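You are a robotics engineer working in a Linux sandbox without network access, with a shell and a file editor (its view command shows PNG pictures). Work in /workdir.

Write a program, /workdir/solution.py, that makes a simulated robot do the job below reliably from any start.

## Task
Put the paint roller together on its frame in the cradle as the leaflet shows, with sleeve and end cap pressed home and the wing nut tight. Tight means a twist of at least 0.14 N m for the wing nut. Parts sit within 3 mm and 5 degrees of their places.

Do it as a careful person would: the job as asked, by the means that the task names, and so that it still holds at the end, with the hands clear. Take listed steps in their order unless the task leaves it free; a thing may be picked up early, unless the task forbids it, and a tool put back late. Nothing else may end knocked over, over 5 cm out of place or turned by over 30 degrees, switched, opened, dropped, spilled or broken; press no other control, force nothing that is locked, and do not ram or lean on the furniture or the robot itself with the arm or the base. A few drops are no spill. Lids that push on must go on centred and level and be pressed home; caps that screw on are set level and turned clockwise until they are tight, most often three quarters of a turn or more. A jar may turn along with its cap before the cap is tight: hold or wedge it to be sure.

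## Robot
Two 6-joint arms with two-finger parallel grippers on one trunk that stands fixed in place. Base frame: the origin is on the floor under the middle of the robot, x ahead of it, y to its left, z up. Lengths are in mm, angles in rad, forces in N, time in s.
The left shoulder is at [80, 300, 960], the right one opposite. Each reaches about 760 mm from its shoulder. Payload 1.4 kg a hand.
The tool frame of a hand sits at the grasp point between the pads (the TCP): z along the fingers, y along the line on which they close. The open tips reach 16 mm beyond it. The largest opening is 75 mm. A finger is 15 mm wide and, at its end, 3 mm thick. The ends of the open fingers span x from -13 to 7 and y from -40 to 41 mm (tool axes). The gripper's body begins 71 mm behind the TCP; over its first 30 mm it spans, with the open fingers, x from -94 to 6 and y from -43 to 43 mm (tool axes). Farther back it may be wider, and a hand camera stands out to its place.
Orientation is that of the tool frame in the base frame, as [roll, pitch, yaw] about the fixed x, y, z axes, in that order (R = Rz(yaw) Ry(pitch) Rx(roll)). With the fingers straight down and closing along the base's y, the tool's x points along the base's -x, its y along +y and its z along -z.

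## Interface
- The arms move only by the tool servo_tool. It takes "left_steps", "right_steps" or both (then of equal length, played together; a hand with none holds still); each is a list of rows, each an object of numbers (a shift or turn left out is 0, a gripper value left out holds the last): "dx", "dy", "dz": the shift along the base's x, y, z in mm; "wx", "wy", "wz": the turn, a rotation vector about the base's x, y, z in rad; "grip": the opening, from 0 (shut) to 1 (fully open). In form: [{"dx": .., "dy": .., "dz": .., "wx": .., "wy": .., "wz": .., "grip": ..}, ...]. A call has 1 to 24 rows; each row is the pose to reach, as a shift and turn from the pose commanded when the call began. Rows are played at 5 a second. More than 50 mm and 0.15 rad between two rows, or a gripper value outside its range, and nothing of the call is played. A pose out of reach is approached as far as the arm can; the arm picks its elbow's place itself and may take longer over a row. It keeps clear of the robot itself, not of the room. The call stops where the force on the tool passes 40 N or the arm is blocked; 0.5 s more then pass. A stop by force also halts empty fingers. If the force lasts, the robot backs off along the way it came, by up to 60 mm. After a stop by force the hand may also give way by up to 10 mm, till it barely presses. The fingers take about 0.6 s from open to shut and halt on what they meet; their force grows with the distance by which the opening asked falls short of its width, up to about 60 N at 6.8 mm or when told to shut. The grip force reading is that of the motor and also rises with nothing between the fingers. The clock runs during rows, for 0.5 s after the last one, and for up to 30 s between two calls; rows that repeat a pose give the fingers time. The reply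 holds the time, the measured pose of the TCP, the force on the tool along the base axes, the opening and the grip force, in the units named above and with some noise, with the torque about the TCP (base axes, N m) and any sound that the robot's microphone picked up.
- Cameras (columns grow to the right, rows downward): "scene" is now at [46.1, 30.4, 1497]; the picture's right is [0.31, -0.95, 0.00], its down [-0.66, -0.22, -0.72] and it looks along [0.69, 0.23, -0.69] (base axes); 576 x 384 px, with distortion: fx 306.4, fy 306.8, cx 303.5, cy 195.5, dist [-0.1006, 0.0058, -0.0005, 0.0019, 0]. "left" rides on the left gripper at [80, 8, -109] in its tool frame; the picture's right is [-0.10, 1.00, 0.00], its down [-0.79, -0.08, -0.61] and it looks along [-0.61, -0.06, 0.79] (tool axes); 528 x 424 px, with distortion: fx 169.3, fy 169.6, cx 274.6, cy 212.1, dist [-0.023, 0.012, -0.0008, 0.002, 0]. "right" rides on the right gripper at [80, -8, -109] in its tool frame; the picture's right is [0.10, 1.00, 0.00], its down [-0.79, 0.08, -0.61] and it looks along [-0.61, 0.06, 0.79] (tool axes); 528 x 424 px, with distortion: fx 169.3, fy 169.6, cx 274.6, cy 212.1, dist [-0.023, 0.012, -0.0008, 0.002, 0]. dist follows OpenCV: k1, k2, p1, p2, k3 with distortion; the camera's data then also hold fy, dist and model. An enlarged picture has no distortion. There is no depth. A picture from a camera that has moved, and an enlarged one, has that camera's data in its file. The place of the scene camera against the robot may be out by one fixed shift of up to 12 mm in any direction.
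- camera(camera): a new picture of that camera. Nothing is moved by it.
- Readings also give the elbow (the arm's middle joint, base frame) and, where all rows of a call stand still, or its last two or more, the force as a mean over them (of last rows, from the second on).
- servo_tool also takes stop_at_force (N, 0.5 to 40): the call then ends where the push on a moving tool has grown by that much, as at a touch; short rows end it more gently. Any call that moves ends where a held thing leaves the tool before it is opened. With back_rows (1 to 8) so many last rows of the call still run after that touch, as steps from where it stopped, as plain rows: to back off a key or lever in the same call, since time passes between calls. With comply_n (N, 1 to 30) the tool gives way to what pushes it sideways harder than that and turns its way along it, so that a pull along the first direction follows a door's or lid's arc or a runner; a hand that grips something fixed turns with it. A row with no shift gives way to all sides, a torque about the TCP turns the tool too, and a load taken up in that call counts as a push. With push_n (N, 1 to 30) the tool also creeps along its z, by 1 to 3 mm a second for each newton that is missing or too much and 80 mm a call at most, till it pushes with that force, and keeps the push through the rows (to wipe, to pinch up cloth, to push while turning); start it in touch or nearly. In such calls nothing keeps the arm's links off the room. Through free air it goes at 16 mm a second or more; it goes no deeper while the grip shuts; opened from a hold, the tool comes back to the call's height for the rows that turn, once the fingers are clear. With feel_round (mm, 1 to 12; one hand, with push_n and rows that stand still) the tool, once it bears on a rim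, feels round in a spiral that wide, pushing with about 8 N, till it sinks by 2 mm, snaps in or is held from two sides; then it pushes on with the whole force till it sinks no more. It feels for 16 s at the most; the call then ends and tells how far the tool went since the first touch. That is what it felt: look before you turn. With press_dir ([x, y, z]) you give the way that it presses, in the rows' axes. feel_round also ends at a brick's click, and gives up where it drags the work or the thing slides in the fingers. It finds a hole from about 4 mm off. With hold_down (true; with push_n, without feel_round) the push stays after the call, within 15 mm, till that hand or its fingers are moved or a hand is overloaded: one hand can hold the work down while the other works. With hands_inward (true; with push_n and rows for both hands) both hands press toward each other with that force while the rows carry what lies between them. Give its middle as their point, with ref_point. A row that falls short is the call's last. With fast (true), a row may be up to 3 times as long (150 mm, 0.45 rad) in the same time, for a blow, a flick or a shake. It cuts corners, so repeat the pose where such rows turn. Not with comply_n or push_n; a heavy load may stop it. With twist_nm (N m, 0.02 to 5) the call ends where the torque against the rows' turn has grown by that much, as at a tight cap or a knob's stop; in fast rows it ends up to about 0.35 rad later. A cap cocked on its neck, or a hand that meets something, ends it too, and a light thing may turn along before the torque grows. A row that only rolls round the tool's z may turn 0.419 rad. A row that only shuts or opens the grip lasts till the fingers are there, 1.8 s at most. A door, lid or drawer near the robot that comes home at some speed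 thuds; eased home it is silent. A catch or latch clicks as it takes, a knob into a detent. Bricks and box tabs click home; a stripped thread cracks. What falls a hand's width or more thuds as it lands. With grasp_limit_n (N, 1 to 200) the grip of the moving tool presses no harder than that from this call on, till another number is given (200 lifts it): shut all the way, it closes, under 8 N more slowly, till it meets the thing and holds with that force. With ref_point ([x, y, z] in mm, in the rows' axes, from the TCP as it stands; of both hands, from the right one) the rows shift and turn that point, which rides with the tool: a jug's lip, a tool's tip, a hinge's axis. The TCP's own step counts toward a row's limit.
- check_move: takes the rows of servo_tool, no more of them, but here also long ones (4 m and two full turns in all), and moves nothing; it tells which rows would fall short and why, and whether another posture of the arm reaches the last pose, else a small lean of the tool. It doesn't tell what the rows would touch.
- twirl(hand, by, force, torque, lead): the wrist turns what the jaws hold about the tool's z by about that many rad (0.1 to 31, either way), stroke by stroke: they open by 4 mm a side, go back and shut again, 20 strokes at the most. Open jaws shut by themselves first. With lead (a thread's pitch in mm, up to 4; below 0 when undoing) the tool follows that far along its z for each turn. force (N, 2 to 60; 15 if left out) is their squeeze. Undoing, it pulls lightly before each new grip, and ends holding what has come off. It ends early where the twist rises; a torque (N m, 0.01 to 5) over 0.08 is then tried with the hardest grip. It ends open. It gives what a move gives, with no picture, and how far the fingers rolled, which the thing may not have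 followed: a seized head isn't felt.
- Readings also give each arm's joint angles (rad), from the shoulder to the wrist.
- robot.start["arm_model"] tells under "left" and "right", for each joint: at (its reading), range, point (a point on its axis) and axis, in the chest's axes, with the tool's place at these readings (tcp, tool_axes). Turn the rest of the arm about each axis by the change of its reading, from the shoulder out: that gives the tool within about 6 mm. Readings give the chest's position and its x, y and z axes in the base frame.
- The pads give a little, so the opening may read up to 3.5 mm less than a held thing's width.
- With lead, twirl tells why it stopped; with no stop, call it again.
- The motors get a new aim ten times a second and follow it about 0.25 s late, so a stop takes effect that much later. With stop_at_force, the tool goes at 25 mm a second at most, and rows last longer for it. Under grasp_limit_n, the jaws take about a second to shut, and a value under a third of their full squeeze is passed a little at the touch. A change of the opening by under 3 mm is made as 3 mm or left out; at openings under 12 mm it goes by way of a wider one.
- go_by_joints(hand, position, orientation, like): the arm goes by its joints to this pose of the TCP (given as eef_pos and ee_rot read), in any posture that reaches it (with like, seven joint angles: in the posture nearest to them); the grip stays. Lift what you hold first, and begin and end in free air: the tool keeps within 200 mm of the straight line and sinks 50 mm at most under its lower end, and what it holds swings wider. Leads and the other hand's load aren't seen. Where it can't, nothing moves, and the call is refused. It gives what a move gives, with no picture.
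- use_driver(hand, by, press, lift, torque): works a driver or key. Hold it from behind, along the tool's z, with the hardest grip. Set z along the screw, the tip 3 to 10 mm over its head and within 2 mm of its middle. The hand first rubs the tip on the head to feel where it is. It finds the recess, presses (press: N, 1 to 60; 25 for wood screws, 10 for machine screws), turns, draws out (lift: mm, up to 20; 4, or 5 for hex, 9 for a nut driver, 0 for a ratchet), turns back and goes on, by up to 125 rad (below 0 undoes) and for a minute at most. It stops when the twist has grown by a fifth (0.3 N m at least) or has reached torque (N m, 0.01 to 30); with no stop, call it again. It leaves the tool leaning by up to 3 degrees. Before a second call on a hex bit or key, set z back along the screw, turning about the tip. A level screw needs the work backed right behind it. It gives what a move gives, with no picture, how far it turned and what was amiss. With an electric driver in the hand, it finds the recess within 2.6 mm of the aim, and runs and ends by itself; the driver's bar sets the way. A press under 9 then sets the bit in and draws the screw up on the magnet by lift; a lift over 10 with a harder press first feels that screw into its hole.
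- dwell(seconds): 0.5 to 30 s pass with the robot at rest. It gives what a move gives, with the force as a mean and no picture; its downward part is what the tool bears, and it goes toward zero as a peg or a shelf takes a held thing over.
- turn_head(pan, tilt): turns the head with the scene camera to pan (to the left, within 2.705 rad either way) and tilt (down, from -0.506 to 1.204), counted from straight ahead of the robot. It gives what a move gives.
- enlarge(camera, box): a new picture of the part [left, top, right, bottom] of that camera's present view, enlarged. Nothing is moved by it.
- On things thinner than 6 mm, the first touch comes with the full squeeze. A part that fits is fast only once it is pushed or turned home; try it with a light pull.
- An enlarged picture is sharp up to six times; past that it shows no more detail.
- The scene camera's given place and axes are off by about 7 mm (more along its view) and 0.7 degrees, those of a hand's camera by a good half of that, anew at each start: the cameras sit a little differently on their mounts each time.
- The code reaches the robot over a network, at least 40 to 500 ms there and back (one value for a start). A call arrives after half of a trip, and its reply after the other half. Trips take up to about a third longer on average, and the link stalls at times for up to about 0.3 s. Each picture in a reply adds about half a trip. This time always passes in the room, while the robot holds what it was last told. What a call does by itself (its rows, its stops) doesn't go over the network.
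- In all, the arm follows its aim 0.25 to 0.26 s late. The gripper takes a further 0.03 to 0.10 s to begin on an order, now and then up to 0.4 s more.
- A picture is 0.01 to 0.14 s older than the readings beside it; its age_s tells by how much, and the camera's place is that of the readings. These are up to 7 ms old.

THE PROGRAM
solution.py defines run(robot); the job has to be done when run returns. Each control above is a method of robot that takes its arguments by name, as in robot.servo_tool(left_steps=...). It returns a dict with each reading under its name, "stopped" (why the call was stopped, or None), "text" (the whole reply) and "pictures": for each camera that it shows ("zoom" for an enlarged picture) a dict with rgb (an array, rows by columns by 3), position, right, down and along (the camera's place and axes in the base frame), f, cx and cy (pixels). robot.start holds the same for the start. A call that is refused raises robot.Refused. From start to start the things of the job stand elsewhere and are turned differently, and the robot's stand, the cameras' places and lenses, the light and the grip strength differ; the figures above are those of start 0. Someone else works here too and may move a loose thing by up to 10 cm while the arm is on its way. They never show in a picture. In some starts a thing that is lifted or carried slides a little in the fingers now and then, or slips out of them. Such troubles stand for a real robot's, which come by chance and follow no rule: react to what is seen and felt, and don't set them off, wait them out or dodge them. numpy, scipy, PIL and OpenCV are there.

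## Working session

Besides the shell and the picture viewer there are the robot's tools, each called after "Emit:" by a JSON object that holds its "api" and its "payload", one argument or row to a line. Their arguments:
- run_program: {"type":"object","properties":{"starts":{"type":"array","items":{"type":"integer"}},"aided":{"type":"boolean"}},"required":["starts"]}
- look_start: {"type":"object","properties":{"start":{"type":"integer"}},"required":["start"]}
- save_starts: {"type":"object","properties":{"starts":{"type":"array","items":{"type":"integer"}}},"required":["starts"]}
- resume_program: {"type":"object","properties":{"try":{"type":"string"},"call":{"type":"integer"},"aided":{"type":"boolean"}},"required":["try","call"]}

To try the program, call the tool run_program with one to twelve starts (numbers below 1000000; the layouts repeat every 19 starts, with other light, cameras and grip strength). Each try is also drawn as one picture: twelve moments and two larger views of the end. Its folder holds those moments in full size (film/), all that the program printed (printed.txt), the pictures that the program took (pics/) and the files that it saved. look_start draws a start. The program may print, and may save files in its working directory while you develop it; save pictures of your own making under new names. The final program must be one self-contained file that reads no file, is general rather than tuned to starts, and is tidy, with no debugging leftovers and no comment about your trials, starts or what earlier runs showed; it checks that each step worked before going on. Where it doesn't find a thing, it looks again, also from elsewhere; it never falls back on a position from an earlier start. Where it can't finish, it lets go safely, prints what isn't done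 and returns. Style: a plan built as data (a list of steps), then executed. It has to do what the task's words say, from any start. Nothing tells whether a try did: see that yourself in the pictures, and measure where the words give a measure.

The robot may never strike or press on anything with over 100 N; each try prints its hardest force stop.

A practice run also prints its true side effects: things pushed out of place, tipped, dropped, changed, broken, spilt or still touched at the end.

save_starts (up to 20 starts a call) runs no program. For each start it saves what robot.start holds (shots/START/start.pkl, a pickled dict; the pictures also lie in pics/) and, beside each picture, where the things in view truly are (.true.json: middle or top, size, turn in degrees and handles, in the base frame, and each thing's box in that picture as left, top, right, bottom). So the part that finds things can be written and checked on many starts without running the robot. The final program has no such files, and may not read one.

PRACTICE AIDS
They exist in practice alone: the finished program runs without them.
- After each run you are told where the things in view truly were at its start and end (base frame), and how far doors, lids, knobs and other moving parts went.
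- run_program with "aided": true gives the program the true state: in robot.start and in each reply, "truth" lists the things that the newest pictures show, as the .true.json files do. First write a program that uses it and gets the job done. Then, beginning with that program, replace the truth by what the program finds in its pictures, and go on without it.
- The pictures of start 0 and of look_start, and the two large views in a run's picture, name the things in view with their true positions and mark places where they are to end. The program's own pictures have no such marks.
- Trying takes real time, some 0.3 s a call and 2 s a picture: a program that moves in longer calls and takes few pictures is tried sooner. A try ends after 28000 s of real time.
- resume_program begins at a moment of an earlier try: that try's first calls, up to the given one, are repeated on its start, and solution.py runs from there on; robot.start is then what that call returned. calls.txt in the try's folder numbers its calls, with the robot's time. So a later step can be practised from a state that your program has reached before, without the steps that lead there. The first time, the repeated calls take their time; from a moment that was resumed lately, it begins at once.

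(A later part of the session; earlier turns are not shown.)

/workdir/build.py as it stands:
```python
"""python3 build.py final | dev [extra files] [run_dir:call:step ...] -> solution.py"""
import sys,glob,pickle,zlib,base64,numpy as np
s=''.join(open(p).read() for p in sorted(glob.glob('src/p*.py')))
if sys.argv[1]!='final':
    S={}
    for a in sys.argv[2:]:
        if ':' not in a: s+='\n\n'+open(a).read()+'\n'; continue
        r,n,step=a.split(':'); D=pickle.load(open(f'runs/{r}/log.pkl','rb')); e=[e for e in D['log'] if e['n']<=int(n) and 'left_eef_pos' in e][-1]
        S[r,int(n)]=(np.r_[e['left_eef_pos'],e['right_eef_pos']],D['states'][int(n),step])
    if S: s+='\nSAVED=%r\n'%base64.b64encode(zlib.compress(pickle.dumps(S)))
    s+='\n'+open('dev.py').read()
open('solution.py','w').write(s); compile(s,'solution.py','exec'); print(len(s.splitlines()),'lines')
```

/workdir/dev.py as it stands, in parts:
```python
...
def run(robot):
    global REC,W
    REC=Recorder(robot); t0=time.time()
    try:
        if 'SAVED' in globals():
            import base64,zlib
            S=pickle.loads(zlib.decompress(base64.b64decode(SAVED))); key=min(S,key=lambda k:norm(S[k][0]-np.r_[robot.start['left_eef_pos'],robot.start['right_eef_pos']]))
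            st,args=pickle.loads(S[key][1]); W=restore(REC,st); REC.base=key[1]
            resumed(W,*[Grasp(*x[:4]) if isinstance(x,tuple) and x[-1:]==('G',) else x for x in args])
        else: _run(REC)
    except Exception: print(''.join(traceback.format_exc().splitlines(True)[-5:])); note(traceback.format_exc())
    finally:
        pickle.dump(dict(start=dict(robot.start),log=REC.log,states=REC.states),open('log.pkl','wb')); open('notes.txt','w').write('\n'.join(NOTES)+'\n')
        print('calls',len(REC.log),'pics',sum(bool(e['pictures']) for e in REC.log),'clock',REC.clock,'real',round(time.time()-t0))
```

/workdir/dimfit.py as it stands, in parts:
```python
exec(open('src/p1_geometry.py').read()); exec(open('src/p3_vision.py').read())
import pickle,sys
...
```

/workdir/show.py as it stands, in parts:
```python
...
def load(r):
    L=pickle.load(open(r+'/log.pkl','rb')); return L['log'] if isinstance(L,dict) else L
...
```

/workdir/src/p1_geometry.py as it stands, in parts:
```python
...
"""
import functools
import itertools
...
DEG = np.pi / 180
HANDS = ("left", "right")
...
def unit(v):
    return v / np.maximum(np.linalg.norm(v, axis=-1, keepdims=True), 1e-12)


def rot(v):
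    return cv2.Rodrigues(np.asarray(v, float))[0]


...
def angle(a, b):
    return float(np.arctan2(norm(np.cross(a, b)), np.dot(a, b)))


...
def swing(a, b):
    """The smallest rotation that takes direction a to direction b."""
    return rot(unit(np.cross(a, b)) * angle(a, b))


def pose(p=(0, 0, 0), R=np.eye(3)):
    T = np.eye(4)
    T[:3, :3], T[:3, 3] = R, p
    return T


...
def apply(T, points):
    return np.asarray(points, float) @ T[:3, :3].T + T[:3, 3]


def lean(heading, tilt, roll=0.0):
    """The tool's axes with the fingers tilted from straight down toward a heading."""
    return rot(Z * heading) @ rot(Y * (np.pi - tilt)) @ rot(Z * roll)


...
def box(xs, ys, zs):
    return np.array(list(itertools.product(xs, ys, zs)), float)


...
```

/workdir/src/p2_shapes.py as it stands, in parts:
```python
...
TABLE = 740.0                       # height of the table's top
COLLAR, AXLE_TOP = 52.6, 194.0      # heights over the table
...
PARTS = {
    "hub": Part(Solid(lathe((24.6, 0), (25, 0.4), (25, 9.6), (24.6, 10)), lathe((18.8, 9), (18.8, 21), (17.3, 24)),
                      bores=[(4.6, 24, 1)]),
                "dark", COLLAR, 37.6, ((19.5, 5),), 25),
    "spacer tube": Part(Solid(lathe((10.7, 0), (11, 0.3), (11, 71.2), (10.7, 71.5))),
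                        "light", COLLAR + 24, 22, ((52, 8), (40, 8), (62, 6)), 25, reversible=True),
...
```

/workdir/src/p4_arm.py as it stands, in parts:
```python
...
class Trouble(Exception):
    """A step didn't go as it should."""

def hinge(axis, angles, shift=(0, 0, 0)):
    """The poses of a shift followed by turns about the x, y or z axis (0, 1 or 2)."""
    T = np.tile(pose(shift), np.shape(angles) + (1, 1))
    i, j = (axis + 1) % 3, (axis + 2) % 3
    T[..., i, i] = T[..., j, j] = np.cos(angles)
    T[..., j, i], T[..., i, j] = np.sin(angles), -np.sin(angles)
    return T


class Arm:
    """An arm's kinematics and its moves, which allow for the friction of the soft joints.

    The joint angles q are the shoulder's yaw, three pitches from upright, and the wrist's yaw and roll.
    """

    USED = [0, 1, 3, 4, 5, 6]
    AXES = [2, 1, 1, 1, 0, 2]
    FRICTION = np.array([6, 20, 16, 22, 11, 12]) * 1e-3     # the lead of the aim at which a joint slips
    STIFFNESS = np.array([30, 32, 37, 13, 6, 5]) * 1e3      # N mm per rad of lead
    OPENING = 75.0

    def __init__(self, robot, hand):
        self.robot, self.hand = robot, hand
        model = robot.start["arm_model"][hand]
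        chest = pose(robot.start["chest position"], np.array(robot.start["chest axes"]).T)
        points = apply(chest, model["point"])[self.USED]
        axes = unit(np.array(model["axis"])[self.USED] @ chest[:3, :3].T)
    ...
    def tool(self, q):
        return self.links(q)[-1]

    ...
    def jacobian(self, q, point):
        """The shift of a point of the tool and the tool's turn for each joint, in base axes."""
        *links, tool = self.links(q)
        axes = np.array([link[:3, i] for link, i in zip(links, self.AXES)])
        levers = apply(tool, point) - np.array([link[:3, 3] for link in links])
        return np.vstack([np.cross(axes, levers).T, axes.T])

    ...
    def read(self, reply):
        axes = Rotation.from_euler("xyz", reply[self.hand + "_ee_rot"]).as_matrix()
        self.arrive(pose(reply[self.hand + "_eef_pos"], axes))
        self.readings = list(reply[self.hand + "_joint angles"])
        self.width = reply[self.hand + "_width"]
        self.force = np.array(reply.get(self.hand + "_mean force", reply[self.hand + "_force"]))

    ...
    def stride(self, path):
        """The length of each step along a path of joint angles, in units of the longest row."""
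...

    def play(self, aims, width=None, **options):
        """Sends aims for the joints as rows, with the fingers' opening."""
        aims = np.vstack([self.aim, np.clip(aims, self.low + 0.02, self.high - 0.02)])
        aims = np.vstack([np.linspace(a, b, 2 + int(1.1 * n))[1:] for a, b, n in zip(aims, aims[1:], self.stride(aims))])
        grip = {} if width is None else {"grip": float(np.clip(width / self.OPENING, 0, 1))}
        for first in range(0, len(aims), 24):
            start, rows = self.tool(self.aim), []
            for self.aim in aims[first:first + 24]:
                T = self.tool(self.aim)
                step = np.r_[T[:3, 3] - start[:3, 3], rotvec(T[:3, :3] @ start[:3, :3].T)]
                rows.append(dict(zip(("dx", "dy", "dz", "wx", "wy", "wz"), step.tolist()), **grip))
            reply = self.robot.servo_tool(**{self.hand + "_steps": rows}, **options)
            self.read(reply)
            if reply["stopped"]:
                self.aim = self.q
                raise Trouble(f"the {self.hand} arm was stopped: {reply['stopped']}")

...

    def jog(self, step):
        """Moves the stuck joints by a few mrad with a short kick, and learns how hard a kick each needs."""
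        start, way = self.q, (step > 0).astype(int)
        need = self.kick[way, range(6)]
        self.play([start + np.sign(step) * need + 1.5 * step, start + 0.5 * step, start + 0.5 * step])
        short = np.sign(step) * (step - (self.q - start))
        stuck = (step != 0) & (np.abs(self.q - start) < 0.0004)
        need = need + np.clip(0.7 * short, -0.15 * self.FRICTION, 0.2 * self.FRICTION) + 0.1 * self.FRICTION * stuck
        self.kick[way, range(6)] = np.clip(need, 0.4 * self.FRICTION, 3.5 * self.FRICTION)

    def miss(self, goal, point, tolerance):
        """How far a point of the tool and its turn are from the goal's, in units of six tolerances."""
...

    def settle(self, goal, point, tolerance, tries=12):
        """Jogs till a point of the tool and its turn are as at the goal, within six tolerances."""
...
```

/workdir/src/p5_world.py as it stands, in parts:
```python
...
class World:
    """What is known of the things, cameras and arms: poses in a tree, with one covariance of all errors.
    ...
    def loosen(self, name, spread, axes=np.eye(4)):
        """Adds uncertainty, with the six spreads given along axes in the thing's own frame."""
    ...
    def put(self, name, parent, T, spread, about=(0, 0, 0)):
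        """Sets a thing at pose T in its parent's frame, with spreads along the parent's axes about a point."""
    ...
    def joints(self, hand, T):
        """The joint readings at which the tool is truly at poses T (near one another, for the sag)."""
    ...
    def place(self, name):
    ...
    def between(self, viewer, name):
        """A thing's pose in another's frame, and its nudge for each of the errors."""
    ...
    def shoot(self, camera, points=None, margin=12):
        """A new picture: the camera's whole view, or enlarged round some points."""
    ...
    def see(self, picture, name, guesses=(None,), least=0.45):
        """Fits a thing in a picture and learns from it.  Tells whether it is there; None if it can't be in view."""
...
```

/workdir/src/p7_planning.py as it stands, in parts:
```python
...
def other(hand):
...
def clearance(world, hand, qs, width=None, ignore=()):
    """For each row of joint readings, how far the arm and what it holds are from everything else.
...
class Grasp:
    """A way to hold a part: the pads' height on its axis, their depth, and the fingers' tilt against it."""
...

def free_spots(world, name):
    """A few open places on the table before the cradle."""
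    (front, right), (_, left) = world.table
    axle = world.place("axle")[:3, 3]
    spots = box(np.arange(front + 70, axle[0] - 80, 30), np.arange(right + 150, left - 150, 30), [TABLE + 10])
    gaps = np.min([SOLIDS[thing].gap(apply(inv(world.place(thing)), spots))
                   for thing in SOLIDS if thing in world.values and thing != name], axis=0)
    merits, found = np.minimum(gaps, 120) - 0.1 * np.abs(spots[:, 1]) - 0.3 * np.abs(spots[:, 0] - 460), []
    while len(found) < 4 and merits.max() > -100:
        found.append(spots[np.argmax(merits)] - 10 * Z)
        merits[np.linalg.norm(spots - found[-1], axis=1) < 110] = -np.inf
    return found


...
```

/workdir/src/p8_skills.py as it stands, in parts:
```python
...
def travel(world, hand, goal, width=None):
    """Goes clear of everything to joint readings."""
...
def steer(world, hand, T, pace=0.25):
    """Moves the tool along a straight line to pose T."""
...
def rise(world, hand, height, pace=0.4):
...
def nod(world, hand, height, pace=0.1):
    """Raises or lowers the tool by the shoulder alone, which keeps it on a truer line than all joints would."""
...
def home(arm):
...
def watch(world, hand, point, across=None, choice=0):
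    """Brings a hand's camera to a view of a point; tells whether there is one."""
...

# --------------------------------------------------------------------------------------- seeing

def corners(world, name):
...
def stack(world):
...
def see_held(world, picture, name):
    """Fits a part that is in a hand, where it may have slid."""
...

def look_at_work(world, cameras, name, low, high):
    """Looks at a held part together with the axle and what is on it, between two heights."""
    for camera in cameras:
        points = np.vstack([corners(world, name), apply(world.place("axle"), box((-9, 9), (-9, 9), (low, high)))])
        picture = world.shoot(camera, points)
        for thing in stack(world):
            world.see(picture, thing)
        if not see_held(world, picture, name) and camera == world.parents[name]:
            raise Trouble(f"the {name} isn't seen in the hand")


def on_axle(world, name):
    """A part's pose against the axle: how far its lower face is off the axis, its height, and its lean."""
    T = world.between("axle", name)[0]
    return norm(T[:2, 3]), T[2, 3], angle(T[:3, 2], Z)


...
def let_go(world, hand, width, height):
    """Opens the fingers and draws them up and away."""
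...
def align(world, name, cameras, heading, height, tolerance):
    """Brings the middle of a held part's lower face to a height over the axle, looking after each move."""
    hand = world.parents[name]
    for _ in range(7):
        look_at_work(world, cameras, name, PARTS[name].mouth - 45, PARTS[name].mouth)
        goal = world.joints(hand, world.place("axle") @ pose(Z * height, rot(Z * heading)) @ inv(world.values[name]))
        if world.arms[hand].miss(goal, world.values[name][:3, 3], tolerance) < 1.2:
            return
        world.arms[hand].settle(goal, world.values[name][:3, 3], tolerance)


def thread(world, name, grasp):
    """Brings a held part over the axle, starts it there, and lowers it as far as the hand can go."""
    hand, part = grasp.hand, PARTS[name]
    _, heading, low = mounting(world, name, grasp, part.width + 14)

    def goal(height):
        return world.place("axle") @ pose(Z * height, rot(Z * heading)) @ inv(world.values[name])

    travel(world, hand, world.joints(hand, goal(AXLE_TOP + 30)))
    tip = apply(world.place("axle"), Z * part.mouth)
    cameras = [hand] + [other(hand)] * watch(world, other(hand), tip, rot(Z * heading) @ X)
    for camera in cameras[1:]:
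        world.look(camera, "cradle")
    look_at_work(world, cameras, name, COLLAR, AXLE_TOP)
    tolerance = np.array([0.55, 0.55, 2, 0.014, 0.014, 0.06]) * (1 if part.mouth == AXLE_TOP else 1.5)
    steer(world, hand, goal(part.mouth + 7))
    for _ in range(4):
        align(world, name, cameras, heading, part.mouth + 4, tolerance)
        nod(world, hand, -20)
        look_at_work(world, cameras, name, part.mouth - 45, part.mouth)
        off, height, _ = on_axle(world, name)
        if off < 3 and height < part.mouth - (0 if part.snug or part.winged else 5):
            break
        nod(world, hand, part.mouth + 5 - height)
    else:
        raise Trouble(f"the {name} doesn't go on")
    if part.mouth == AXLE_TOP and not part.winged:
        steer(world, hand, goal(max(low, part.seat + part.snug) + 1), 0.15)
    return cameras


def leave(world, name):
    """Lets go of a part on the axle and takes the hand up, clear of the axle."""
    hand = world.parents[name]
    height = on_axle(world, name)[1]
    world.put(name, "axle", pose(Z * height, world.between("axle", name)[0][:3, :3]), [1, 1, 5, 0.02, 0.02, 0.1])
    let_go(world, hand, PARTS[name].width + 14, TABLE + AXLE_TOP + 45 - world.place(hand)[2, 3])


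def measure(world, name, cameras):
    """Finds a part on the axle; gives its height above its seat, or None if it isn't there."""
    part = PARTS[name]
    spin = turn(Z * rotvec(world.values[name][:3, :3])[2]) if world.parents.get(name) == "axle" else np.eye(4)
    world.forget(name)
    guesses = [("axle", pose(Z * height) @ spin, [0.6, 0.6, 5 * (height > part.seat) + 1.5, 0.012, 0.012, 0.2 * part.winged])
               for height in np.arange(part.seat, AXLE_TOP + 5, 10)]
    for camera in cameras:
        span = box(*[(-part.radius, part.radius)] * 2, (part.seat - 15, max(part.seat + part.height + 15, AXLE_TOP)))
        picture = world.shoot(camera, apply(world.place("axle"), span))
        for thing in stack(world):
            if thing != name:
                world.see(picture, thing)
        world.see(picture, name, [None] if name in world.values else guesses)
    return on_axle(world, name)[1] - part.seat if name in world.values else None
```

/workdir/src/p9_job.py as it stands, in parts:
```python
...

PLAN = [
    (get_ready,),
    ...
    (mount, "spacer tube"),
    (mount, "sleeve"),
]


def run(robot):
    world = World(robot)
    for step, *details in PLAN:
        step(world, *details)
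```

```bash
cd /workdir && python3 - <<'E'
s=open('src/p4_arm.py').read()
s=s.replace("STIFFNESS = np.array([30, 32, 37, 13, 6, 5]) * 1e3 ","STIFFNESS = np.array([80, 80, 80, 10, 10, 10]) * 1e3")
s=s.replace('''        aims = np.vstack([np.linspace(a, b, 2 + int(1.1 * n))[1:] for a, b, n in zip(aims, aims[1:], self.stride(aims))])
''','''        strides = self.stride(aims) / (3 if options.get("fast") else 1)
        aims = np.vstack([np.linspace(a, b, 2 + int(1.1 * n))[1:] for a, b, n in zip(aims, aims[1:], strides)])
''')
open('src/p4_arm.py','w').write(s)
s=open('src/p7_planning.py').read()
s=s.replace('''def free_spots(''','''def poking(world, point, width, ignore):
    """The hand and the tool's pose that set the fingertips' lower corners on a point as steeply as may be."""
    options = list(itertools.product(np.arange(-90, 91, 5) * DEG, np.arange(20, 71, 2.5) * DEG))
    tools = np.array([pose(point, lean(*option)) @ pose(-TIP) for option in options])
    found = []
    for hand, arm in world.arms.items():
        qs = world.joints(hand, tools)
        leeway = np.minimum(arm.leeway(qs), arm.leeway(world.joints(hand, pose(Z * 45) @ tools)))
        costs = np.array(options)[:, 1] + np.abs(qs[:, 4:]).sum(1) - 2 * np.minimum(leeway, 0.2)
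        for i in sorted(np.flatnonzero(leeway > 0.06), key=lambda i: costs[i])[:20]:
            if clearance(world, hand, qs[[i]], width, (*ignore, *HANDS))[0] > 4:
                found.append((costs[i], hand, tools[i]))
    if not found:
        raise Trouble("no hand can get at the top of the axle")
    return min(found, key=lambda option: option[0])[1:]


def free_spots(''')
s=s.replace('''TRUNK =''','''TIP = np.array([6.3, 0, 16])                    # between the fingertips' corners, lowest when the tool leans
TRUNK =''')
open('src/p7_planning.py','w').write(s)
E
cat > x3.py <<'E'
def resumed(w,name):
    hand=w.parents[name]; cams=[other(hand)]
    leave(w,name); w.loosen('axle',[1.5,1.5,.2,.015,.015,0],pose(Z*20)); print(measure(w,name,cams+['scene']))
    part=PARTS[name]; width=42
    top=lambda:apply(w.place(name),Z*part.height)
    hand,T=poking(w,top(),width,(name,)); a=w.arms[hand]; print(hand,'tilt',angle(T[:3,2],-Z)/DEG)
    goal=lambda h:pose(top()+Z*h,T[:3,:3])@pose(-TIP)
    travel(w,hand,w.joints(hand,goal(45)),width); cams=[hand,other(hand)]
    def look():
        for c in cams:
            p=w.shoot(c,np.vstack([corners(w,name),corners(w,'axle')]))
            for t in stack(w): w.see(p,t)
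    look(); steer(w,hand,goal(8))
    for _ in range(3):
        look(); g=w.joints(hand,goal(4)); tol=np.array([1.2,1.2,2,.02,.02,.06])
        if a.miss(g,TIP,tol)<1.2: break
        a.settle(g,TIP,tol)
    nod(w,hand,-10); q0=a.q.copy(); J=a.jacobian(q0,TIP)[:3]; P0=apply(a.tool(q0),TIP); print('levers',J[2].round(),'q',q0)
    for f in (6,10,14,18,23,28):
        lead=J.T@(-Z*f)/a.STIFFNESS+np.array([0,1,.5,.5,0,0])*a.FRICTION
        try: a.play([q0+lead/2,q0+lead],fast=True)
        except Trouble: pass
        print(f,'F',a.force.round(1),'dp',(apply(a.tool(a.q),TIP)-P0).round(),'dq',((a.q-q0)*1e3).round(),(REC.log[-1]['stopped'] or '')[:60],end=' ')
        a.play([(a.aim+q0)/2,q0,q0],fast=True)
        w.loosen(name,[.3,.3,4,.02,.02,0]); look(); print('at',np.round(on_axle(w,name),2),'dq',((a.q-q0)*1e3).round())
E
python3 build.py dev x3.py 012_start8:201:leave
```

```text
1579 lines
```

Emit:
{"api": "resume_program", "payload": {
  "try": "012_start8",
  "call": 201
}}

```text
start 8: the program ran to its end; ended at 311 s after 44 calls; force stops 0; side effects: pr sleeve is still touched; picture: runs/015_start8/film.png
truly, at the start (base frame, mm): roller hub middle [463.0, -86.0, 752.0], turned -180.0 degrees; spacer tube middle [491.0, 81.0, 776.0], turned 86.0 degrees; brass bush middle [384.0, -93.0, 744.0], turned -90.0 degrees; roller sleeve middle [534.0, 196.0, 768.0], turned 146.0 degrees; roller end cap middle [586.0, 91.0, 753.0], turned 119.0 degrees; wing nut middle [393.0, -30.0, 749.0], turned -129.0 degrees; roller frame middle [560.0, -107.0, 846.0], turned -90.0 degrees; desk fan speed dial middle [687.0, -592.0, 957.0], turned to 0.0 degrees (shut 0.0, open 120.0)
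truly, at the end (base frame, mm): roller hub middle [560.0, -5.0, 805.0], turned 177.0 degrees; brass bush middle [384.0, -93.0, 744.0], turned -90.0 degrees; roller sleeve middle [561.0, -6.0, 853.0], turned 151.0 degrees; roller end cap middle [586.0, 91.0, 753.0], turned 119.0 degrees; wing nut middle [393.0, -30.0, 749.0], turned -129.0 degrees; roller frame middle [560.0, -107.0, 846.0], turned -90.0 degrees; paint roller leaflet middle [768.0, 36.0, 873.0], turned -80.0 degrees
truly, parts that move: desk fan speed dial turns from 0 (shut) to 120 (open) degrees: 0 at the start, 0 to 0 on the way, 0 at the end
10.178355017061016
left tilt 40.000000000000014
levers [  -0. -562. -363. -111.   -1.    0.] q [-0.54  0.85  0.69  0.97 -0.01 -0.01]
6 F [0.3 1.2 5.5] dp [-4.  3. -5.] dq [-1.  2.  7. 14. -5.  4.]  at [ 0.19 68.04  0.06] dq [-2.  6. -2. 11. -4.  0.]
10 F [ 1.4 -0.4 10.3] dp [-4.  3. -8.] dq [-2.  3. 17.  2. -7.  4.]  at [ 0.22 67.05  0.  ] dq [-2.  7. -0. -0. -5.  1.]
14 F [ 0.3 -0.1  2.2] dp [ -2.   2. -10.] dq [  1.   5.  25. -13.  -1.   0.] stopped in row 2 (left hand): the arm was blocked (hand on s at [ 0.24 62.11  0.  ] dq [-1.  8.  5. 11. -3.  0.]
18 F [0.4 0.3 1.9] dp [ -6.   3. -10.] dq [  0.  19. -12.  37.   2.   0.] stopped in row 2 (left hand): the arm was blocked (hand on s at [ 0.23 61.94  0.02] dq [ -2.  19. -16.  35.  -1.  -1.]
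23 F [ 0.6 -1.4  3.4] dp [ -8.   3. -10.] dq [-2. -1. 27.  8. -1. -1.] stopped in row 2 (left hand): the arm was blocked (hand on s at [ 0.23 62.1   0.01] dq [-1.  3. 17. 10. -1. -1.]
28 F [ 0.2 -0.7  3. ] dp [ -7.   4. -10.] dq [ -1.  21. -17.  45.   0.   0.] stopped in row 2 (left hand): the arm was blocked (hand on s at [ 0.13 62.01  0.03] dq [ -2.  22. -20.  33.  -3.  -1.]
calls 44 pics 20 clock 310.8 real 72
```

```bash
cd /workdir && python3 - <<'E'
from show import *
print([e['stopped'] for e in load('runs/015_start8') if e['stopped']][0])
s=open('src/p4_arm.py').read()
s=s.replace('''    def jog(self''','''    def push(self, force, point):
        """A short, firm push with a point of the tool, each joint led by its share of the force."""
        start = self.q
        lead = force @ self.jacobian(start, point)[:3] / self.STIFFNESS
        lead += np.clip(10 * lead, -0.7 * self.FRICTION, 0.7 * self.FRICTION)
        with contextlib.suppress(Blocked):
            self.play(start + np.outer([0.5, 1, 1, 1, 0.5, 0], lead), fast=True)

    def jog(self''')
s=s.replace('''def hinge(''','''class Blocked(Trouble):
    """An arm couldn't follow its aim."""


def hinge(''')
s=s.replace('''                raise Trouble(f"the {self.hand} arm was stopped: {reply['stopped']}")''','''                raise (Blocked if "blocked" in reply["stopped"] else Trouble)(reply["stopped"])''')
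open('src/p4_arm.py','w').write(s)
s=open('src/p1_geometry.py').read()
s=s.replace("import functools","import contextlib\nimport functools")
open('src/p1_geometry.py','w').write(s)
s=open('src/p8_skills.py').read()
a=s.index('def leave(')
s=s[:a]+'''def leave(world, name):
    """Lets go of a part on the axle and takes the hand up, clear of the axle."""
    hand, part = world.parents[name], PARTS[name]
    T = world.between("axle", name)[0]
    height = T[2, 3] if part.winged else part.seat + part.snug
    world.put(name, "axle", pose(Z * height, swing(T[:3, 2], Z) @ T[:3, :3]), [1, 1, 3, 0.02, 0.02, 0.2 * part.winged])
    let_go(world, hand, part.width + 14, TABLE + AXLE_TOP + 45 - world.place(hand)[2, 3])


def measure(world, name, cameras):
    """Finds a part on the axle; gives its height above its seat, or None if it isn't seen there."""
    part, seen = PARTS[name], False
    spin = world.values[name][:3, :3] if world.parents.get(name) == "axle" else np.eye(3)
    spread = [0.7, 0.7, 4, 0.02, 0.02, 0.3 * part.winged]
    guesses = [("axle", pose(Z * height, swing(spin[:, 2], Z) @ spin), spread) for height in np.arange(part.seat, AXLE_TOP + 5, 10)]
    jolt(world)
    for camera in cameras:
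        span = box(*[(-part.radius, part.radius)] * 2, (part.seat - 15, max(part.seat + part.height + 15, AXLE_TOP)))
        picture = world.shoot(camera, apply(world.place("axle"), span))
        for thing in stack(world):
            if thing != name:
                world.see(picture, thing)
        seen = world.see(picture, name, [None] if seen else guesses, 0.5) or seen
    return on_axle(world, name)[1] - part.seat if seen else None


def touch(world, name, width):
    """Sets two fingertips, this far apart, lightly on top of a part on the axle; gives the hand and the cameras."""
    def top():
        return apply(world.place(name), Z * PARTS[name].height)

    def goal(height):
        return pose(top() + Z * height, T[:3, :3]) @ pose(-TIP)

    hand, T = poking(world, top(), width, [name])
    arm, tolerance = world.arms[hand], np.array([1.2, 1.2, 2, 0.02, 0.02, 0.06])
    cameras = approach(world, hand, goal(45), width, top())
    look_at_work(world, cameras, name)
    steer(world, hand, goal(8))
    for _ in range(4):
        look_at_work(world, cameras, name)
        if arm.miss(world.joints(hand, goal(4)), TIP, tolerance) < 1.3:
            break
        arm.settle(world.joints(hand, goal(4)), TIP, tolerance)
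    nod(world, hand, top()[2] - apply(world.place(hand), TIP)[2] - 6)
    return hand, cameras
'''
a=s.index('def look_at_work('); b=s.index('def on_axle(')
s=s[:a]+'''def look_at_work(world, cameras, name, low=AXLE_TOP - 45):
    """Looks at a part together with the axle and what is on it, from a height up."""
    for camera in cameras:
        points = np.vstack([corners(world, name), apply(world.place("axle"), box((-9, 9), (-9, 9), (low, low + 45)))])
        picture = world.shoot(camera, points)
        for thing in stack(world):
            world.see(picture, thing)
        if world.parents[name] in HANDS and not see_held(world, picture, name) and camera == world.parents[name]:
            raise Trouble(f"the {name} isn't seen in the hand")


def jolt(world):
    """Allows for the frame's having shifted in the cradle under a touch."""
    world.loosen("axle", [0.4, 0.8, 0.1, 0.008, 0.004, 0], pose(Z * 20))


'''+s[b:]
s=s.replace('''# --------------------------------------------------------------------------------------- seeing
''','''def approach(world, hand, T, width, point):
    """Takes a tool to pose T near the axle, and the other hand to watch a point from the side.

    Gives the cameras that have the work in view.
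    """
    goal, helper = world.joints(hand, T), world.arms[other(hand)]
    if clearance(world, hand, [goal], width, ["axle", "cradle", *PARTS])[0] < 40:
        travel(world, other(hand), home(helper))
    travel(world, hand, goal, width)
    if not watch(world, other(hand), point, unit(T[:3, 2] * [1, 1, 0])):
        return [hand, "scene"]
    world.look(other(hand), "cradle")
    return [hand, other(hand)]


# --------------------------------------------------------------------------------------- seeing
''')
s=s.replace('''    travel(world, hand, world.joints(hand, goal(AXLE_TOP + 30)))
    tip = apply(world.place("axle"), Z * part.mouth)
    cameras = [hand] + [other(hand)] * watch(world, other(hand), tip, rot(Z * heading) @ X)
    for camera in cameras[1:]:
        world.look(camera, "cradle")
    look_at_work(world, cameras, name, COLLAR, AXLE_TOP)
    tolerance = np.array([0.55, 0.55, 2, 0.014, 0.014, 0.06])''','''    cameras = approach(world, hand, goal(AXLE_TOP + 30), None, apply(world.place("axle"), Z * part.mouth))
    look_at_work(world, cameras, name, COLLAR)
    tolerance = np.array([0.7, 0.7, 2, 0.017, 0.017, 0.08])''')
s=s.replace("PARTS[name].mouth - 45, PARTS[name].mouth)","PARTS[name].mouth - 45)").replace("part.mouth - 45, part.mouth)","part.mouth - 45)")
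s=s.replace('''        nod(world, hand, -20)
''','''        nod(world, hand, -20)
        jolt(world)
''')
s=s.replace("if off < 3 and height < part.mouth - (0 if part.snug or part.winged else 5):","if off < 3 and height < part.mouth - (5 if part.mouth == AXLE_TOP and not part.winged else -1):")
s=s.replace("steer(world, hand, goal(part.mouth + 7))","steer(world, hand, goal(part.mouth + 8))")
open('src/p8_skills.py','w').write(s)
s=open('src/p9_job.py').read()
s=s.replace('''PLAN = [''','''def press(world, name, width):
    """Presses a part home with two fingertips, this far apart, harder each time till it is seen to be down."""
    hand, cameras = touch(world, name, width)
    for force in (16, 22, 28, 34):
        world.arms[hand].push(-force * Z, TIP)
        height = measure(world, name, cameras[::-1])
        if height is None or height < 1:
            break
        nod(world, hand, TABLE + PARTS[name].seat + PARTS[name].height + height - apply(world.place(hand), TIP)[2] - 5)
    rise(world, hand, TABLE + AXLE_TOP + 45 - world.place(hand)[2, 3])
    height = measure(world, name, cameras)
    if height is None or height > 1.5:
        raise Trouble(f"the {name} isn't home")


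PLAN = [''').replace('''    (mount, "sleeve"),
''','''    (mount, "sleeve"),
    (press, "sleeve", 42),
    (mount, "end cap"),
    (press, "end cap", 24),
    (mount, "bush"),
    (mount, "wing nut"),
''')
s=s.replace('''def run(robot):
    world = World(robot)
    for step, *details in PLAN:
        step(world, *details)
''','''def run(robot):
    world = World(robot)
    for step, *details in PLAN:
        for attempt in range(3):
            try:
                step(world, *details)
                break
            except Trouble as trouble:
                if "where it was" not in str(trouble):
                    raise
''')
open('src/p9_job.py','w').write(s)
E
python3 build.py dev
```

```text
stopped in row 2 (left hand): the arm was blocked (hand on something outside); the commanded pose is now the measured one
1628 lines
```

Emit:
{"api": "run_program", "payload": {
  "starts": [1,2,3,4,7,8,17]
}}

```text
start 1: the program ran to its end; ended at 67 s after 35 calls; force stops 0; side effects: none; picture: runs/016_start1/film.png
truly, at the start (base frame, mm): roller hub middle [501.0, 89.0, 752.0], turned 46.0 degrees; spacer tube middle [515.0, 360.0, 776.0], turned 132.0 degrees; brass bush middle [498.0, -17.0, 744.0], turned 103.0 degrees; roller sleeve middle [475.0, 237.0, 768.0], turned 65.0 degrees; roller end cap middle [539.0, -135.0, 753.0], turned -18.0 degrees; wing nut middle [384.0, -145.0, 749.0], turned 72.0 degrees; paint stirring stick middle [498.0, -590.0, 912.0], turned -93.0 degrees; roller frame middle [610.0, -7.0, 846.0], turned -90.0 degrees; paint roller leaflet middle [779.0, 137.0, 873.0], turned -92.0 degrees
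truly, at the end (base frame, mm): roller hub middle [529.0, 46.0, 752.0], turned 46.0 degrees; spacer tube middle [515.0, 360.0, 776.0], turned 132.0 degrees; brass bush middle [498.0, -17.0, 744.0], turned 103.0 degrees; roller sleeve middle [475.0, 237.0, 768.0], turned 65.0 degrees; roller end cap middle [539.0, -135.0, 753.0], turned -18.0 degrees; wing nut middle [384.0, -145.0, 749.0], turned 72.0 degrees; roller frame middle [610.0, -7.0, 846.0], turned -90.0 degrees; paint roller leaflet middle [779.0, 137.0, 873.0], turned -92.0 degrees; paint stirring stick middle [498.0, -590.0, 912.0], turned -93.0 degrees
    try: r=f(w,*a,**k)
           ~^^^^^^^^^^
  File "solution.py", line 1327, in pick
    raise Trouble(f"the {name} has moved")
<run_path>.Trouble: the hub has moved

calls 35 pics 20 clock 66.7 real 83

start 2: the program ran to its end; ended at 288 s after 195 calls; force stops 0; side effects: none; picture: runs/016_start2/film.png
truly, at the start (base frame, mm): roller hub middle [500.0, 86.0, 752.0], turned -103.0 degrees; spacer tube middle [629.0, 37.0, 776.0], turned 171.0 degrees; brass bush middle [440.0, -352.0, 744.0], turned -63.0 degrees; roller sleeve middle [526.0, 299.0, 768.0], turned -39.0 degrees; roller end cap middle [407.0, 116.0, 753.0], turned -95.0 degrees; wing nut middle [406.0, -122.0, 749.0], turned 159.0 degrees; roller frame middle [560.0, -107.0, 846.0], turned -90.0 degrees; desk fan speed dial middle [687.0, -592.0, 957.0], turned to 0.0 degrees (shut 0.0, open 120.0)
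truly, at the end (base frame, mm): roller hub middle [559.0, -4.0, 805.0], turned -101.0 degrees; brass bush middle [440.0, -352.0, 744.0], turned -63.0 degrees; roller sleeve middle [559.0, -5.0, 863.0], turned 151.0 degrees; roller end cap middle [407.0, 116.0, 753.0], turned -95.0 degrees; wing nut middle [406.0, -122.0, 749.0], turned 159.0 degrees; roller frame middle [560.0, -107.0, 846.0], turned -90.0 degrees; paint roller leaflet middle [781.0, -32.0, 873.0], turned -90.0 degrees
truly, parts that move: desk fan speed dial turns from 0 (shut) to 120 (open) degrees: 0 at the start, 0 to 0 on the way, 0 at the end
    ~~~~~~~~~~~~^^^^^^^^^^^^^^^^^^^^^^
  File "solution.py", line 1607, in g
    if n=='look_at_work': T=w.between('axle',a[1])[0]; note('   at',T[:3,3],'lean',T[:2,2]/DEG,'w',w.arms[w.parents[a[1]]].width)
                                                                                                   ~~~~~~^^^^^^^^^^^^^^^^^
KeyError: 'axle'

calls 195 pics 76 clock 286.5 real 336

start 3: the program ran to its end; ended at 367 s after 244 calls; force stops 0; side effects: none; picture: runs/016_start3/film.png
truly, at the start (base frame, mm): roller hub middle [508.0, 154.0, 752.0], turned -104.0 degrees; spacer tube middle [478.0, 230.0, 776.0], turned -55.0 degrees; brass bush middle [495.0, -22.0, 744.0], turned 39.0 degrees; roller sleeve middle [620.0, 377.0, 768.0], turned 106.0 degrees; roller end cap middle [553.0, 252.0, 753.0], turned -20.0 degrees; wing nut middle [453.0, 65.0, 749.0], turned -125.0 degrees; paint stirring stick middle [498.0, -590.0, 912.0], turned -93.0 degrees; roller frame middle [610.0, -7.0, 846.0], turned -90.0 degrees; paint roller leaflet middle [795.0, 90.0, 873.0], turned -93.0 degrees
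truly, at the end (base frame, mm): roller hub middle [609.0, 95.0, 805.0], turned -148.0 degrees; spacer tube middle [609.0, 95.0, 853.0], turned -70.0 degrees; brass bush middle [495.0, -22.0, 744.0], turned 39.0 degrees; roller sleeve middle [610.0, 95.0, 863.0], turned -135.0 degrees; roller end cap middle [553.0, 252.0, 753.0], turned -20.0 degrees; wing nut middle [453.0, 65.0, 749.0], turned -125.0 degrees; roller frame middle [610.0, -7.0, 846.0], turned -90.0 degrees; paint roller leaflet middle [795.0, 90.0, 873.0], turned -93.0 degrees
    ~~~~~~~~~~~~^^^^^^^^^^^^^^^^^^^^^^
  File "solution.py", line 1607, in g
    if n=='look_at_work': T=w.between('axle',a[1])[0]; note('   at',T[:3,3],'lean',T[:2,2]/DEG,'w',w.arms[w.parents[a[1]]].width)
                                                                                                   ~~~~~~^^^^^^^^^^^^^^^^^
KeyError: 'axle'

calls 244 pics 86 clock 365.4 real 392

start 4: the program ran to its end; ended at 254 s after 151 calls; force stops 0; side effects: none; picture: runs/016_start4/film.png
truly, at the start (base frame, mm): roller hub middle [407.0, 146.0, 752.0], turned 66.0 degrees; spacer tube middle [540.0, 285.0, 776.0], turned -116.0 degrees; brass bush middle [415.0, -44.0, 744.0], turned -29.0 degrees; roller sleeve middle [401.0, 276.0, 768.0], turned -174.0 degrees; roller end cap middle [388.0, -121.0, 753.0], turned 49.0 degrees; wing nut middle [460.0, -130.0, 749.0], turned -175.0 degrees; roller frame middle [560.0, 43.0, 846.0], turned -90.0 degrees; paint stirring stick middle [448.0, -540.0, 912.0], turned -93.0 degrees; desk fan speed dial middle [687.0, -442.0, 957.0], turned to 0.0 degrees (shut 0.0, open 120.0); top left paint counter drawer middle [576.0, -560.0, 779.0], slid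 to 0.0 (shut 0.0, open 475.0); desk fan middle [753.0, -418.0, 1109.0], turned -70.0 degrees; paint roller leaflet middle [772.0, 64.0, 873.0], turned -89.0 degrees
truly, at the end (base frame, mm): roller hub middle [560.0, 145.0, 805.0], turned 68.0 degrees; spacer tube middle [560.0, 145.0, 853.0], turned -131.0 degrees; brass bush middle [415.0, -44.0, 744.0], turned -29.0 degrees; roller sleeve middle [560.0, 145.0, 863.0], turned 167.0 degrees; roller end cap middle [388.0, -121.0, 753.0], turned 49.0 degrees; wing nut middle [460.0, -130.0, 749.0], turned -175.0 degrees; roller frame middle [560.0, 43.0, 846.0], turned -90.0 degrees; paint roller leaflet middle [772.0, 64.0, 873.0], turned -89.0 degrees
truly, parts that move: desk fan speed dial turns from 0 (shut) to 120 (open) degrees: 0 at the start, 0 to 0 on the way, 0 at the end; top left paint counter drawer slides from 0 (shut) to 475 (open) mm: 0 at the start, 0 to 0 on the way, 0 at the end
    ~~~~~~~~~~~~^^^^^^^^^^^^^^^^^^^^^^
  File "solution.py", line 1607, in g
    if n=='look_at_work': T=w.between('axle',a[1])[0]; note('   at',T[:3,3],'lean',T[:2,2]/DEG,'w',w.arms[w.parents[a[1]]].width)
                                                                                                   ~~~~~~^^^^^^^^^^^^^^^^^
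KeyError: 'axle'

calls 151 pics 73 clock 252.5 real 311

start 7: the program ran to its end; ended at 439 s after 277 calls; force stops 0; side effects: none; picture: runs/016_start7/film.png
truly, at the start (base frame, mm): roller hub middle [682.0, 114.0, 752.0], turned -96.0 degrees; spacer tube middle [556.0, 353.0, 776.0], turned 25.0 degrees; brass bush middle [538.0, 119.0, 744.0], turned -49.0 degrees; roller sleeve middle [559.0, 208.0, 768.0], turned 6.0 degrees; roller end cap middle [470.0, -165.0, 753.0], turned -28.0 degrees; wing nut middle [482.0, -9.0, 749.0], turned 116.0 degrees; roller frame middle [610.0, -57.0, 846.0], turned -90.0 degrees; paint stirring stick middle [498.0, -640.0, 912.0], turned -93.0 degrees; desk fan speed dial middle [737.0, -542.0, 957.0], turned to 0.0 degrees (shut 0.0, open 120.0); top left paint counter drawer middle [626.0, -660.0, 779.0], slid to 0.0 (shut 0.0, open 475.0)
truly, at the end (base frame, mm): roller hub middle [610.0, 45.0, 805.0], turned -131.0 degrees; spacer tube middle [610.0, 45.0, 853.0], turned -4.0 degrees; brass bush middle [538.0, 119.0, 744.0], turned -49.0 degrees; roller sleeve middle [607.0, 43.0, 863.0], turned 135.0 degrees; roller end cap middle [470.0, -165.0, 753.0], turned -28.0 degrees; wing nut middle [482.0, -9.0, 749.0], turned 116.0 degrees; roller frame middle [610.0, -57.0, 846.0], turned -90.0 degrees; paint roller leaflet middle [844.0, -59.0, 873.0], turned -89.0 degrees
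truly, parts that move: desk fan speed dial turns from 0 (shut) to 120 (open) degrees: 0 at the start, 0 to 0 on the way, 0 at the end; top left paint counter drawer slides from 0 (shut) to 475 (open) mm: 0 at the start, 0 to 0 on the way, 0 at the end
    ~~~~~~~~~~~~^^^^^^^^^^^^^^^^^^^^^^
  File "solution.py", line 1607, in g
    if n=='look_at_work': T=w.between('axle',a[1])[0]; note('   at',T[:3,3],'lean',T[:2,2]/DEG,'w',w.arms[w.parents[a[1]]].width)
                                                                                                   ~~~~~~^^^^^^^^^^^^^^^^^
KeyError: 'axle'

calls 277 pics 82 clock 437.1 real 502

start 8: the program ran to its end; ended at 290 s after 213 calls; force stops 0; side effects: none; picture: runs/016_start8/film.png
truly, at the start (base frame, mm): roller hub middle [463.0, -86.0, 752.0], turned -180.0 degrees; spacer tube middle [491.0, 81.0, 776.0], turned 86.0 degrees; brass bush middle [384.0, -93.0, 744.0], turned -90.0 degrees; roller sleeve middle [534.0, 196.0, 768.0], turned 146.0 degrees; roller end cap middle [586.0, 91.0, 753.0], turned 119.0 degrees; wing nut middle [393.0, -30.0, 749.0], turned -129.0 degrees; roller frame middle [560.0, -107.0, 846.0], turned -90.0 degrees; desk fan speed dial middle [687.0, -592.0, 957.0], turned to 0.0 degrees (shut 0.0, open 120.0)
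truly, at the end (base frame, mm): roller hub middle [559.0, -4.0, 805.0], turned 179.0 degrees; spacer tube middle [560.0, -5.0, 853.0], turned 84.0 degrees; brass bush middle [384.0, -93.0, 744.0], turned -90.0 degrees; roller sleeve middle [559.0, -4.0, 863.0], turned 150.0 degrees; roller end cap middle [586.0, 91.0, 753.0], turned 119.0 degrees; wing nut middle [393.0, -30.0, 749.0], turned -129.0 degrees; roller frame middle [560.0, -107.0, 846.0], turned -90.0 degrees; paint roller leaflet middle [768.0, 36.0, 873.0], turned -80.0 degrees
truly, parts that move: desk fan speed dial turns from 0 (shut) to 120 (open) degrees: 0 at the start, 0 to 0 on the way, 0 at the end
    ~~~~~~~~~~~~^^^^^^^^^^^^^^^^^^^^^^
  File "solution.py", line 1607, in g
    if n=='look_at_work': T=w.between('axle',a[1])[0]; note('   at',T[:3,3],'lean',T[:2,2]/DEG,'w',w.arms[w.parents[a[1]]].width)
                                                                                                   ~~~~~~^^^^^^^^^^^^^^^^^
KeyError: 'axle'

calls 213 pics 83 clock 289.6 real 353

start 17: the program ran to its end; ended at 270 s after 182 calls; force stops 0; side effects: none; picture: runs/016_start17/film.png
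truly, at the start (base frame, mm): roller hub middle [417.0, -4.0, 752.0], turned -169.0 degrees; spacer tube middle [546.0, 75.0, 776.0], turned -155.0 degrees; brass bush middle [487.0, -270.0, 744.0], turned 93.0 degrees; roller sleeve middle [433.0, 278.0, 768.0], turned -114.0 degrees; roller end cap middle [367.0, -128.0, 753.0], turned 56.0 degrees; wing nut middle [451.0, -173.0, 749.0], turned 119.0 degrees; roller frame middle [560.0, -107.0, 846.0], turned -90.0 degrees; desk fan speed dial middle [687.0, -592.0, 957.0], turned to 0.0 degrees (shut 0.0, open 120.0); paint roller leaflet middle [777.0, 106.0, 873.0], turned -82.0 degrees
truly, at the end (base frame, mm): roller hub middle [560.0, -4.0, 805.0], turned -140.0 degrees; spacer tube middle [560.0, -4.0, 853.0], turned -162.0 degrees; brass bush middle [487.0, -270.0, 744.0], turned 93.0 degrees; roller sleeve middle [561.0, -4.0, 863.0], turned 148.0 degrees; roller end cap middle [367.0, -128.0, 753.0], turned 56.0 degrees; wing nut middle [451.0, -173.0, 749.0], turned 119.0 degrees; roller frame middle [560.0, -107.0, 846.0], turned -90.0 degrees; paint roller leaflet middle [777.0, 106.0, 873.0], turned -82.0 degrees
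truly, parts that move: desk fan speed dial turns from 0 (shut) to 120 (open) degrees: 0 at the start, 0 to 0 on the way, 0 at the end
    ~~~~~~~~~~~~^^^^^^^^^^^^^^^^^^^^^^
  File "solution.py", line 1607, in g
    if n=='look_at_work': T=w.between('axle',a[1])[0]; note('   at',T[:3,3],'lean',T[:2,2]/DEG,'w',w.arms[w.parents[a[1]]].width)
                                                                                                   ~~~~~~^^^^^^^^^^^^^^^^^
KeyError: 'axle'

calls 182 pics 79 clock 268.5 real 326
```

```bash
cd /workdir && python3 - <<'E'
s=open('dev.py').read()
s=s.replace("'w',w.arms[w.parents[a[1]]].width)","'w',w.arms[a[0][0]].width if a[0][0] in HANDS else '')")
s=s.replace("            resumed(W,*[Grasp(*x[:4]) if isinstance(x,tuple) and x[-1:]==('G',) else x for x in args])",
"""            args=[Grasp(*x[:4]) if isinstance(x,tuple) and x[-1:]==('G',) else x for x in args]
            if 'resumed' in globals(): resumed(W,*args)
            else: execute(W,PLAN[[(s[0].__name__,*s[1:2]) for s in PLAN].index((key[2],*args[:1])):])""")
open('dev.py','w').write(s)
s=open('build.py').read()
s=s.replace("S[r,int(n)]=","S[r,int(n),step]=")
open('build.py','w').write(s)
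s=open('src/p9_job.py').read()
s=s.replace('''def run(robot):
    world = World(robot)
    for step, *details in PLAN:''','''def run(robot):
    execute(World(robot), PLAN)


def execute(world, plan):
    for step, *details in plan:''').replace('if "where it was" not in str(trouble):','if "where it was" not in str(trouble) and "moved" not in str(trouble):')
open('src/p9_job.py','w').write(s)
E
grep -H "> press" runs/016_start{4,8}/notes.txt; python3 build.py dev $(for s in 4 8; do echo 016_start$s:$(grep "> press" runs/016_start$s/notes.txt | head -1 | sed 's/\[\([0-9]*\) .*/\1/'):press; done)
```

```text
runs/016_start4/notes.txt:[146 t246] > press (sleeve,42)
runs/016_start8/notes.txt:[207 t277] > press (sleeve,42)
1635 lines
```

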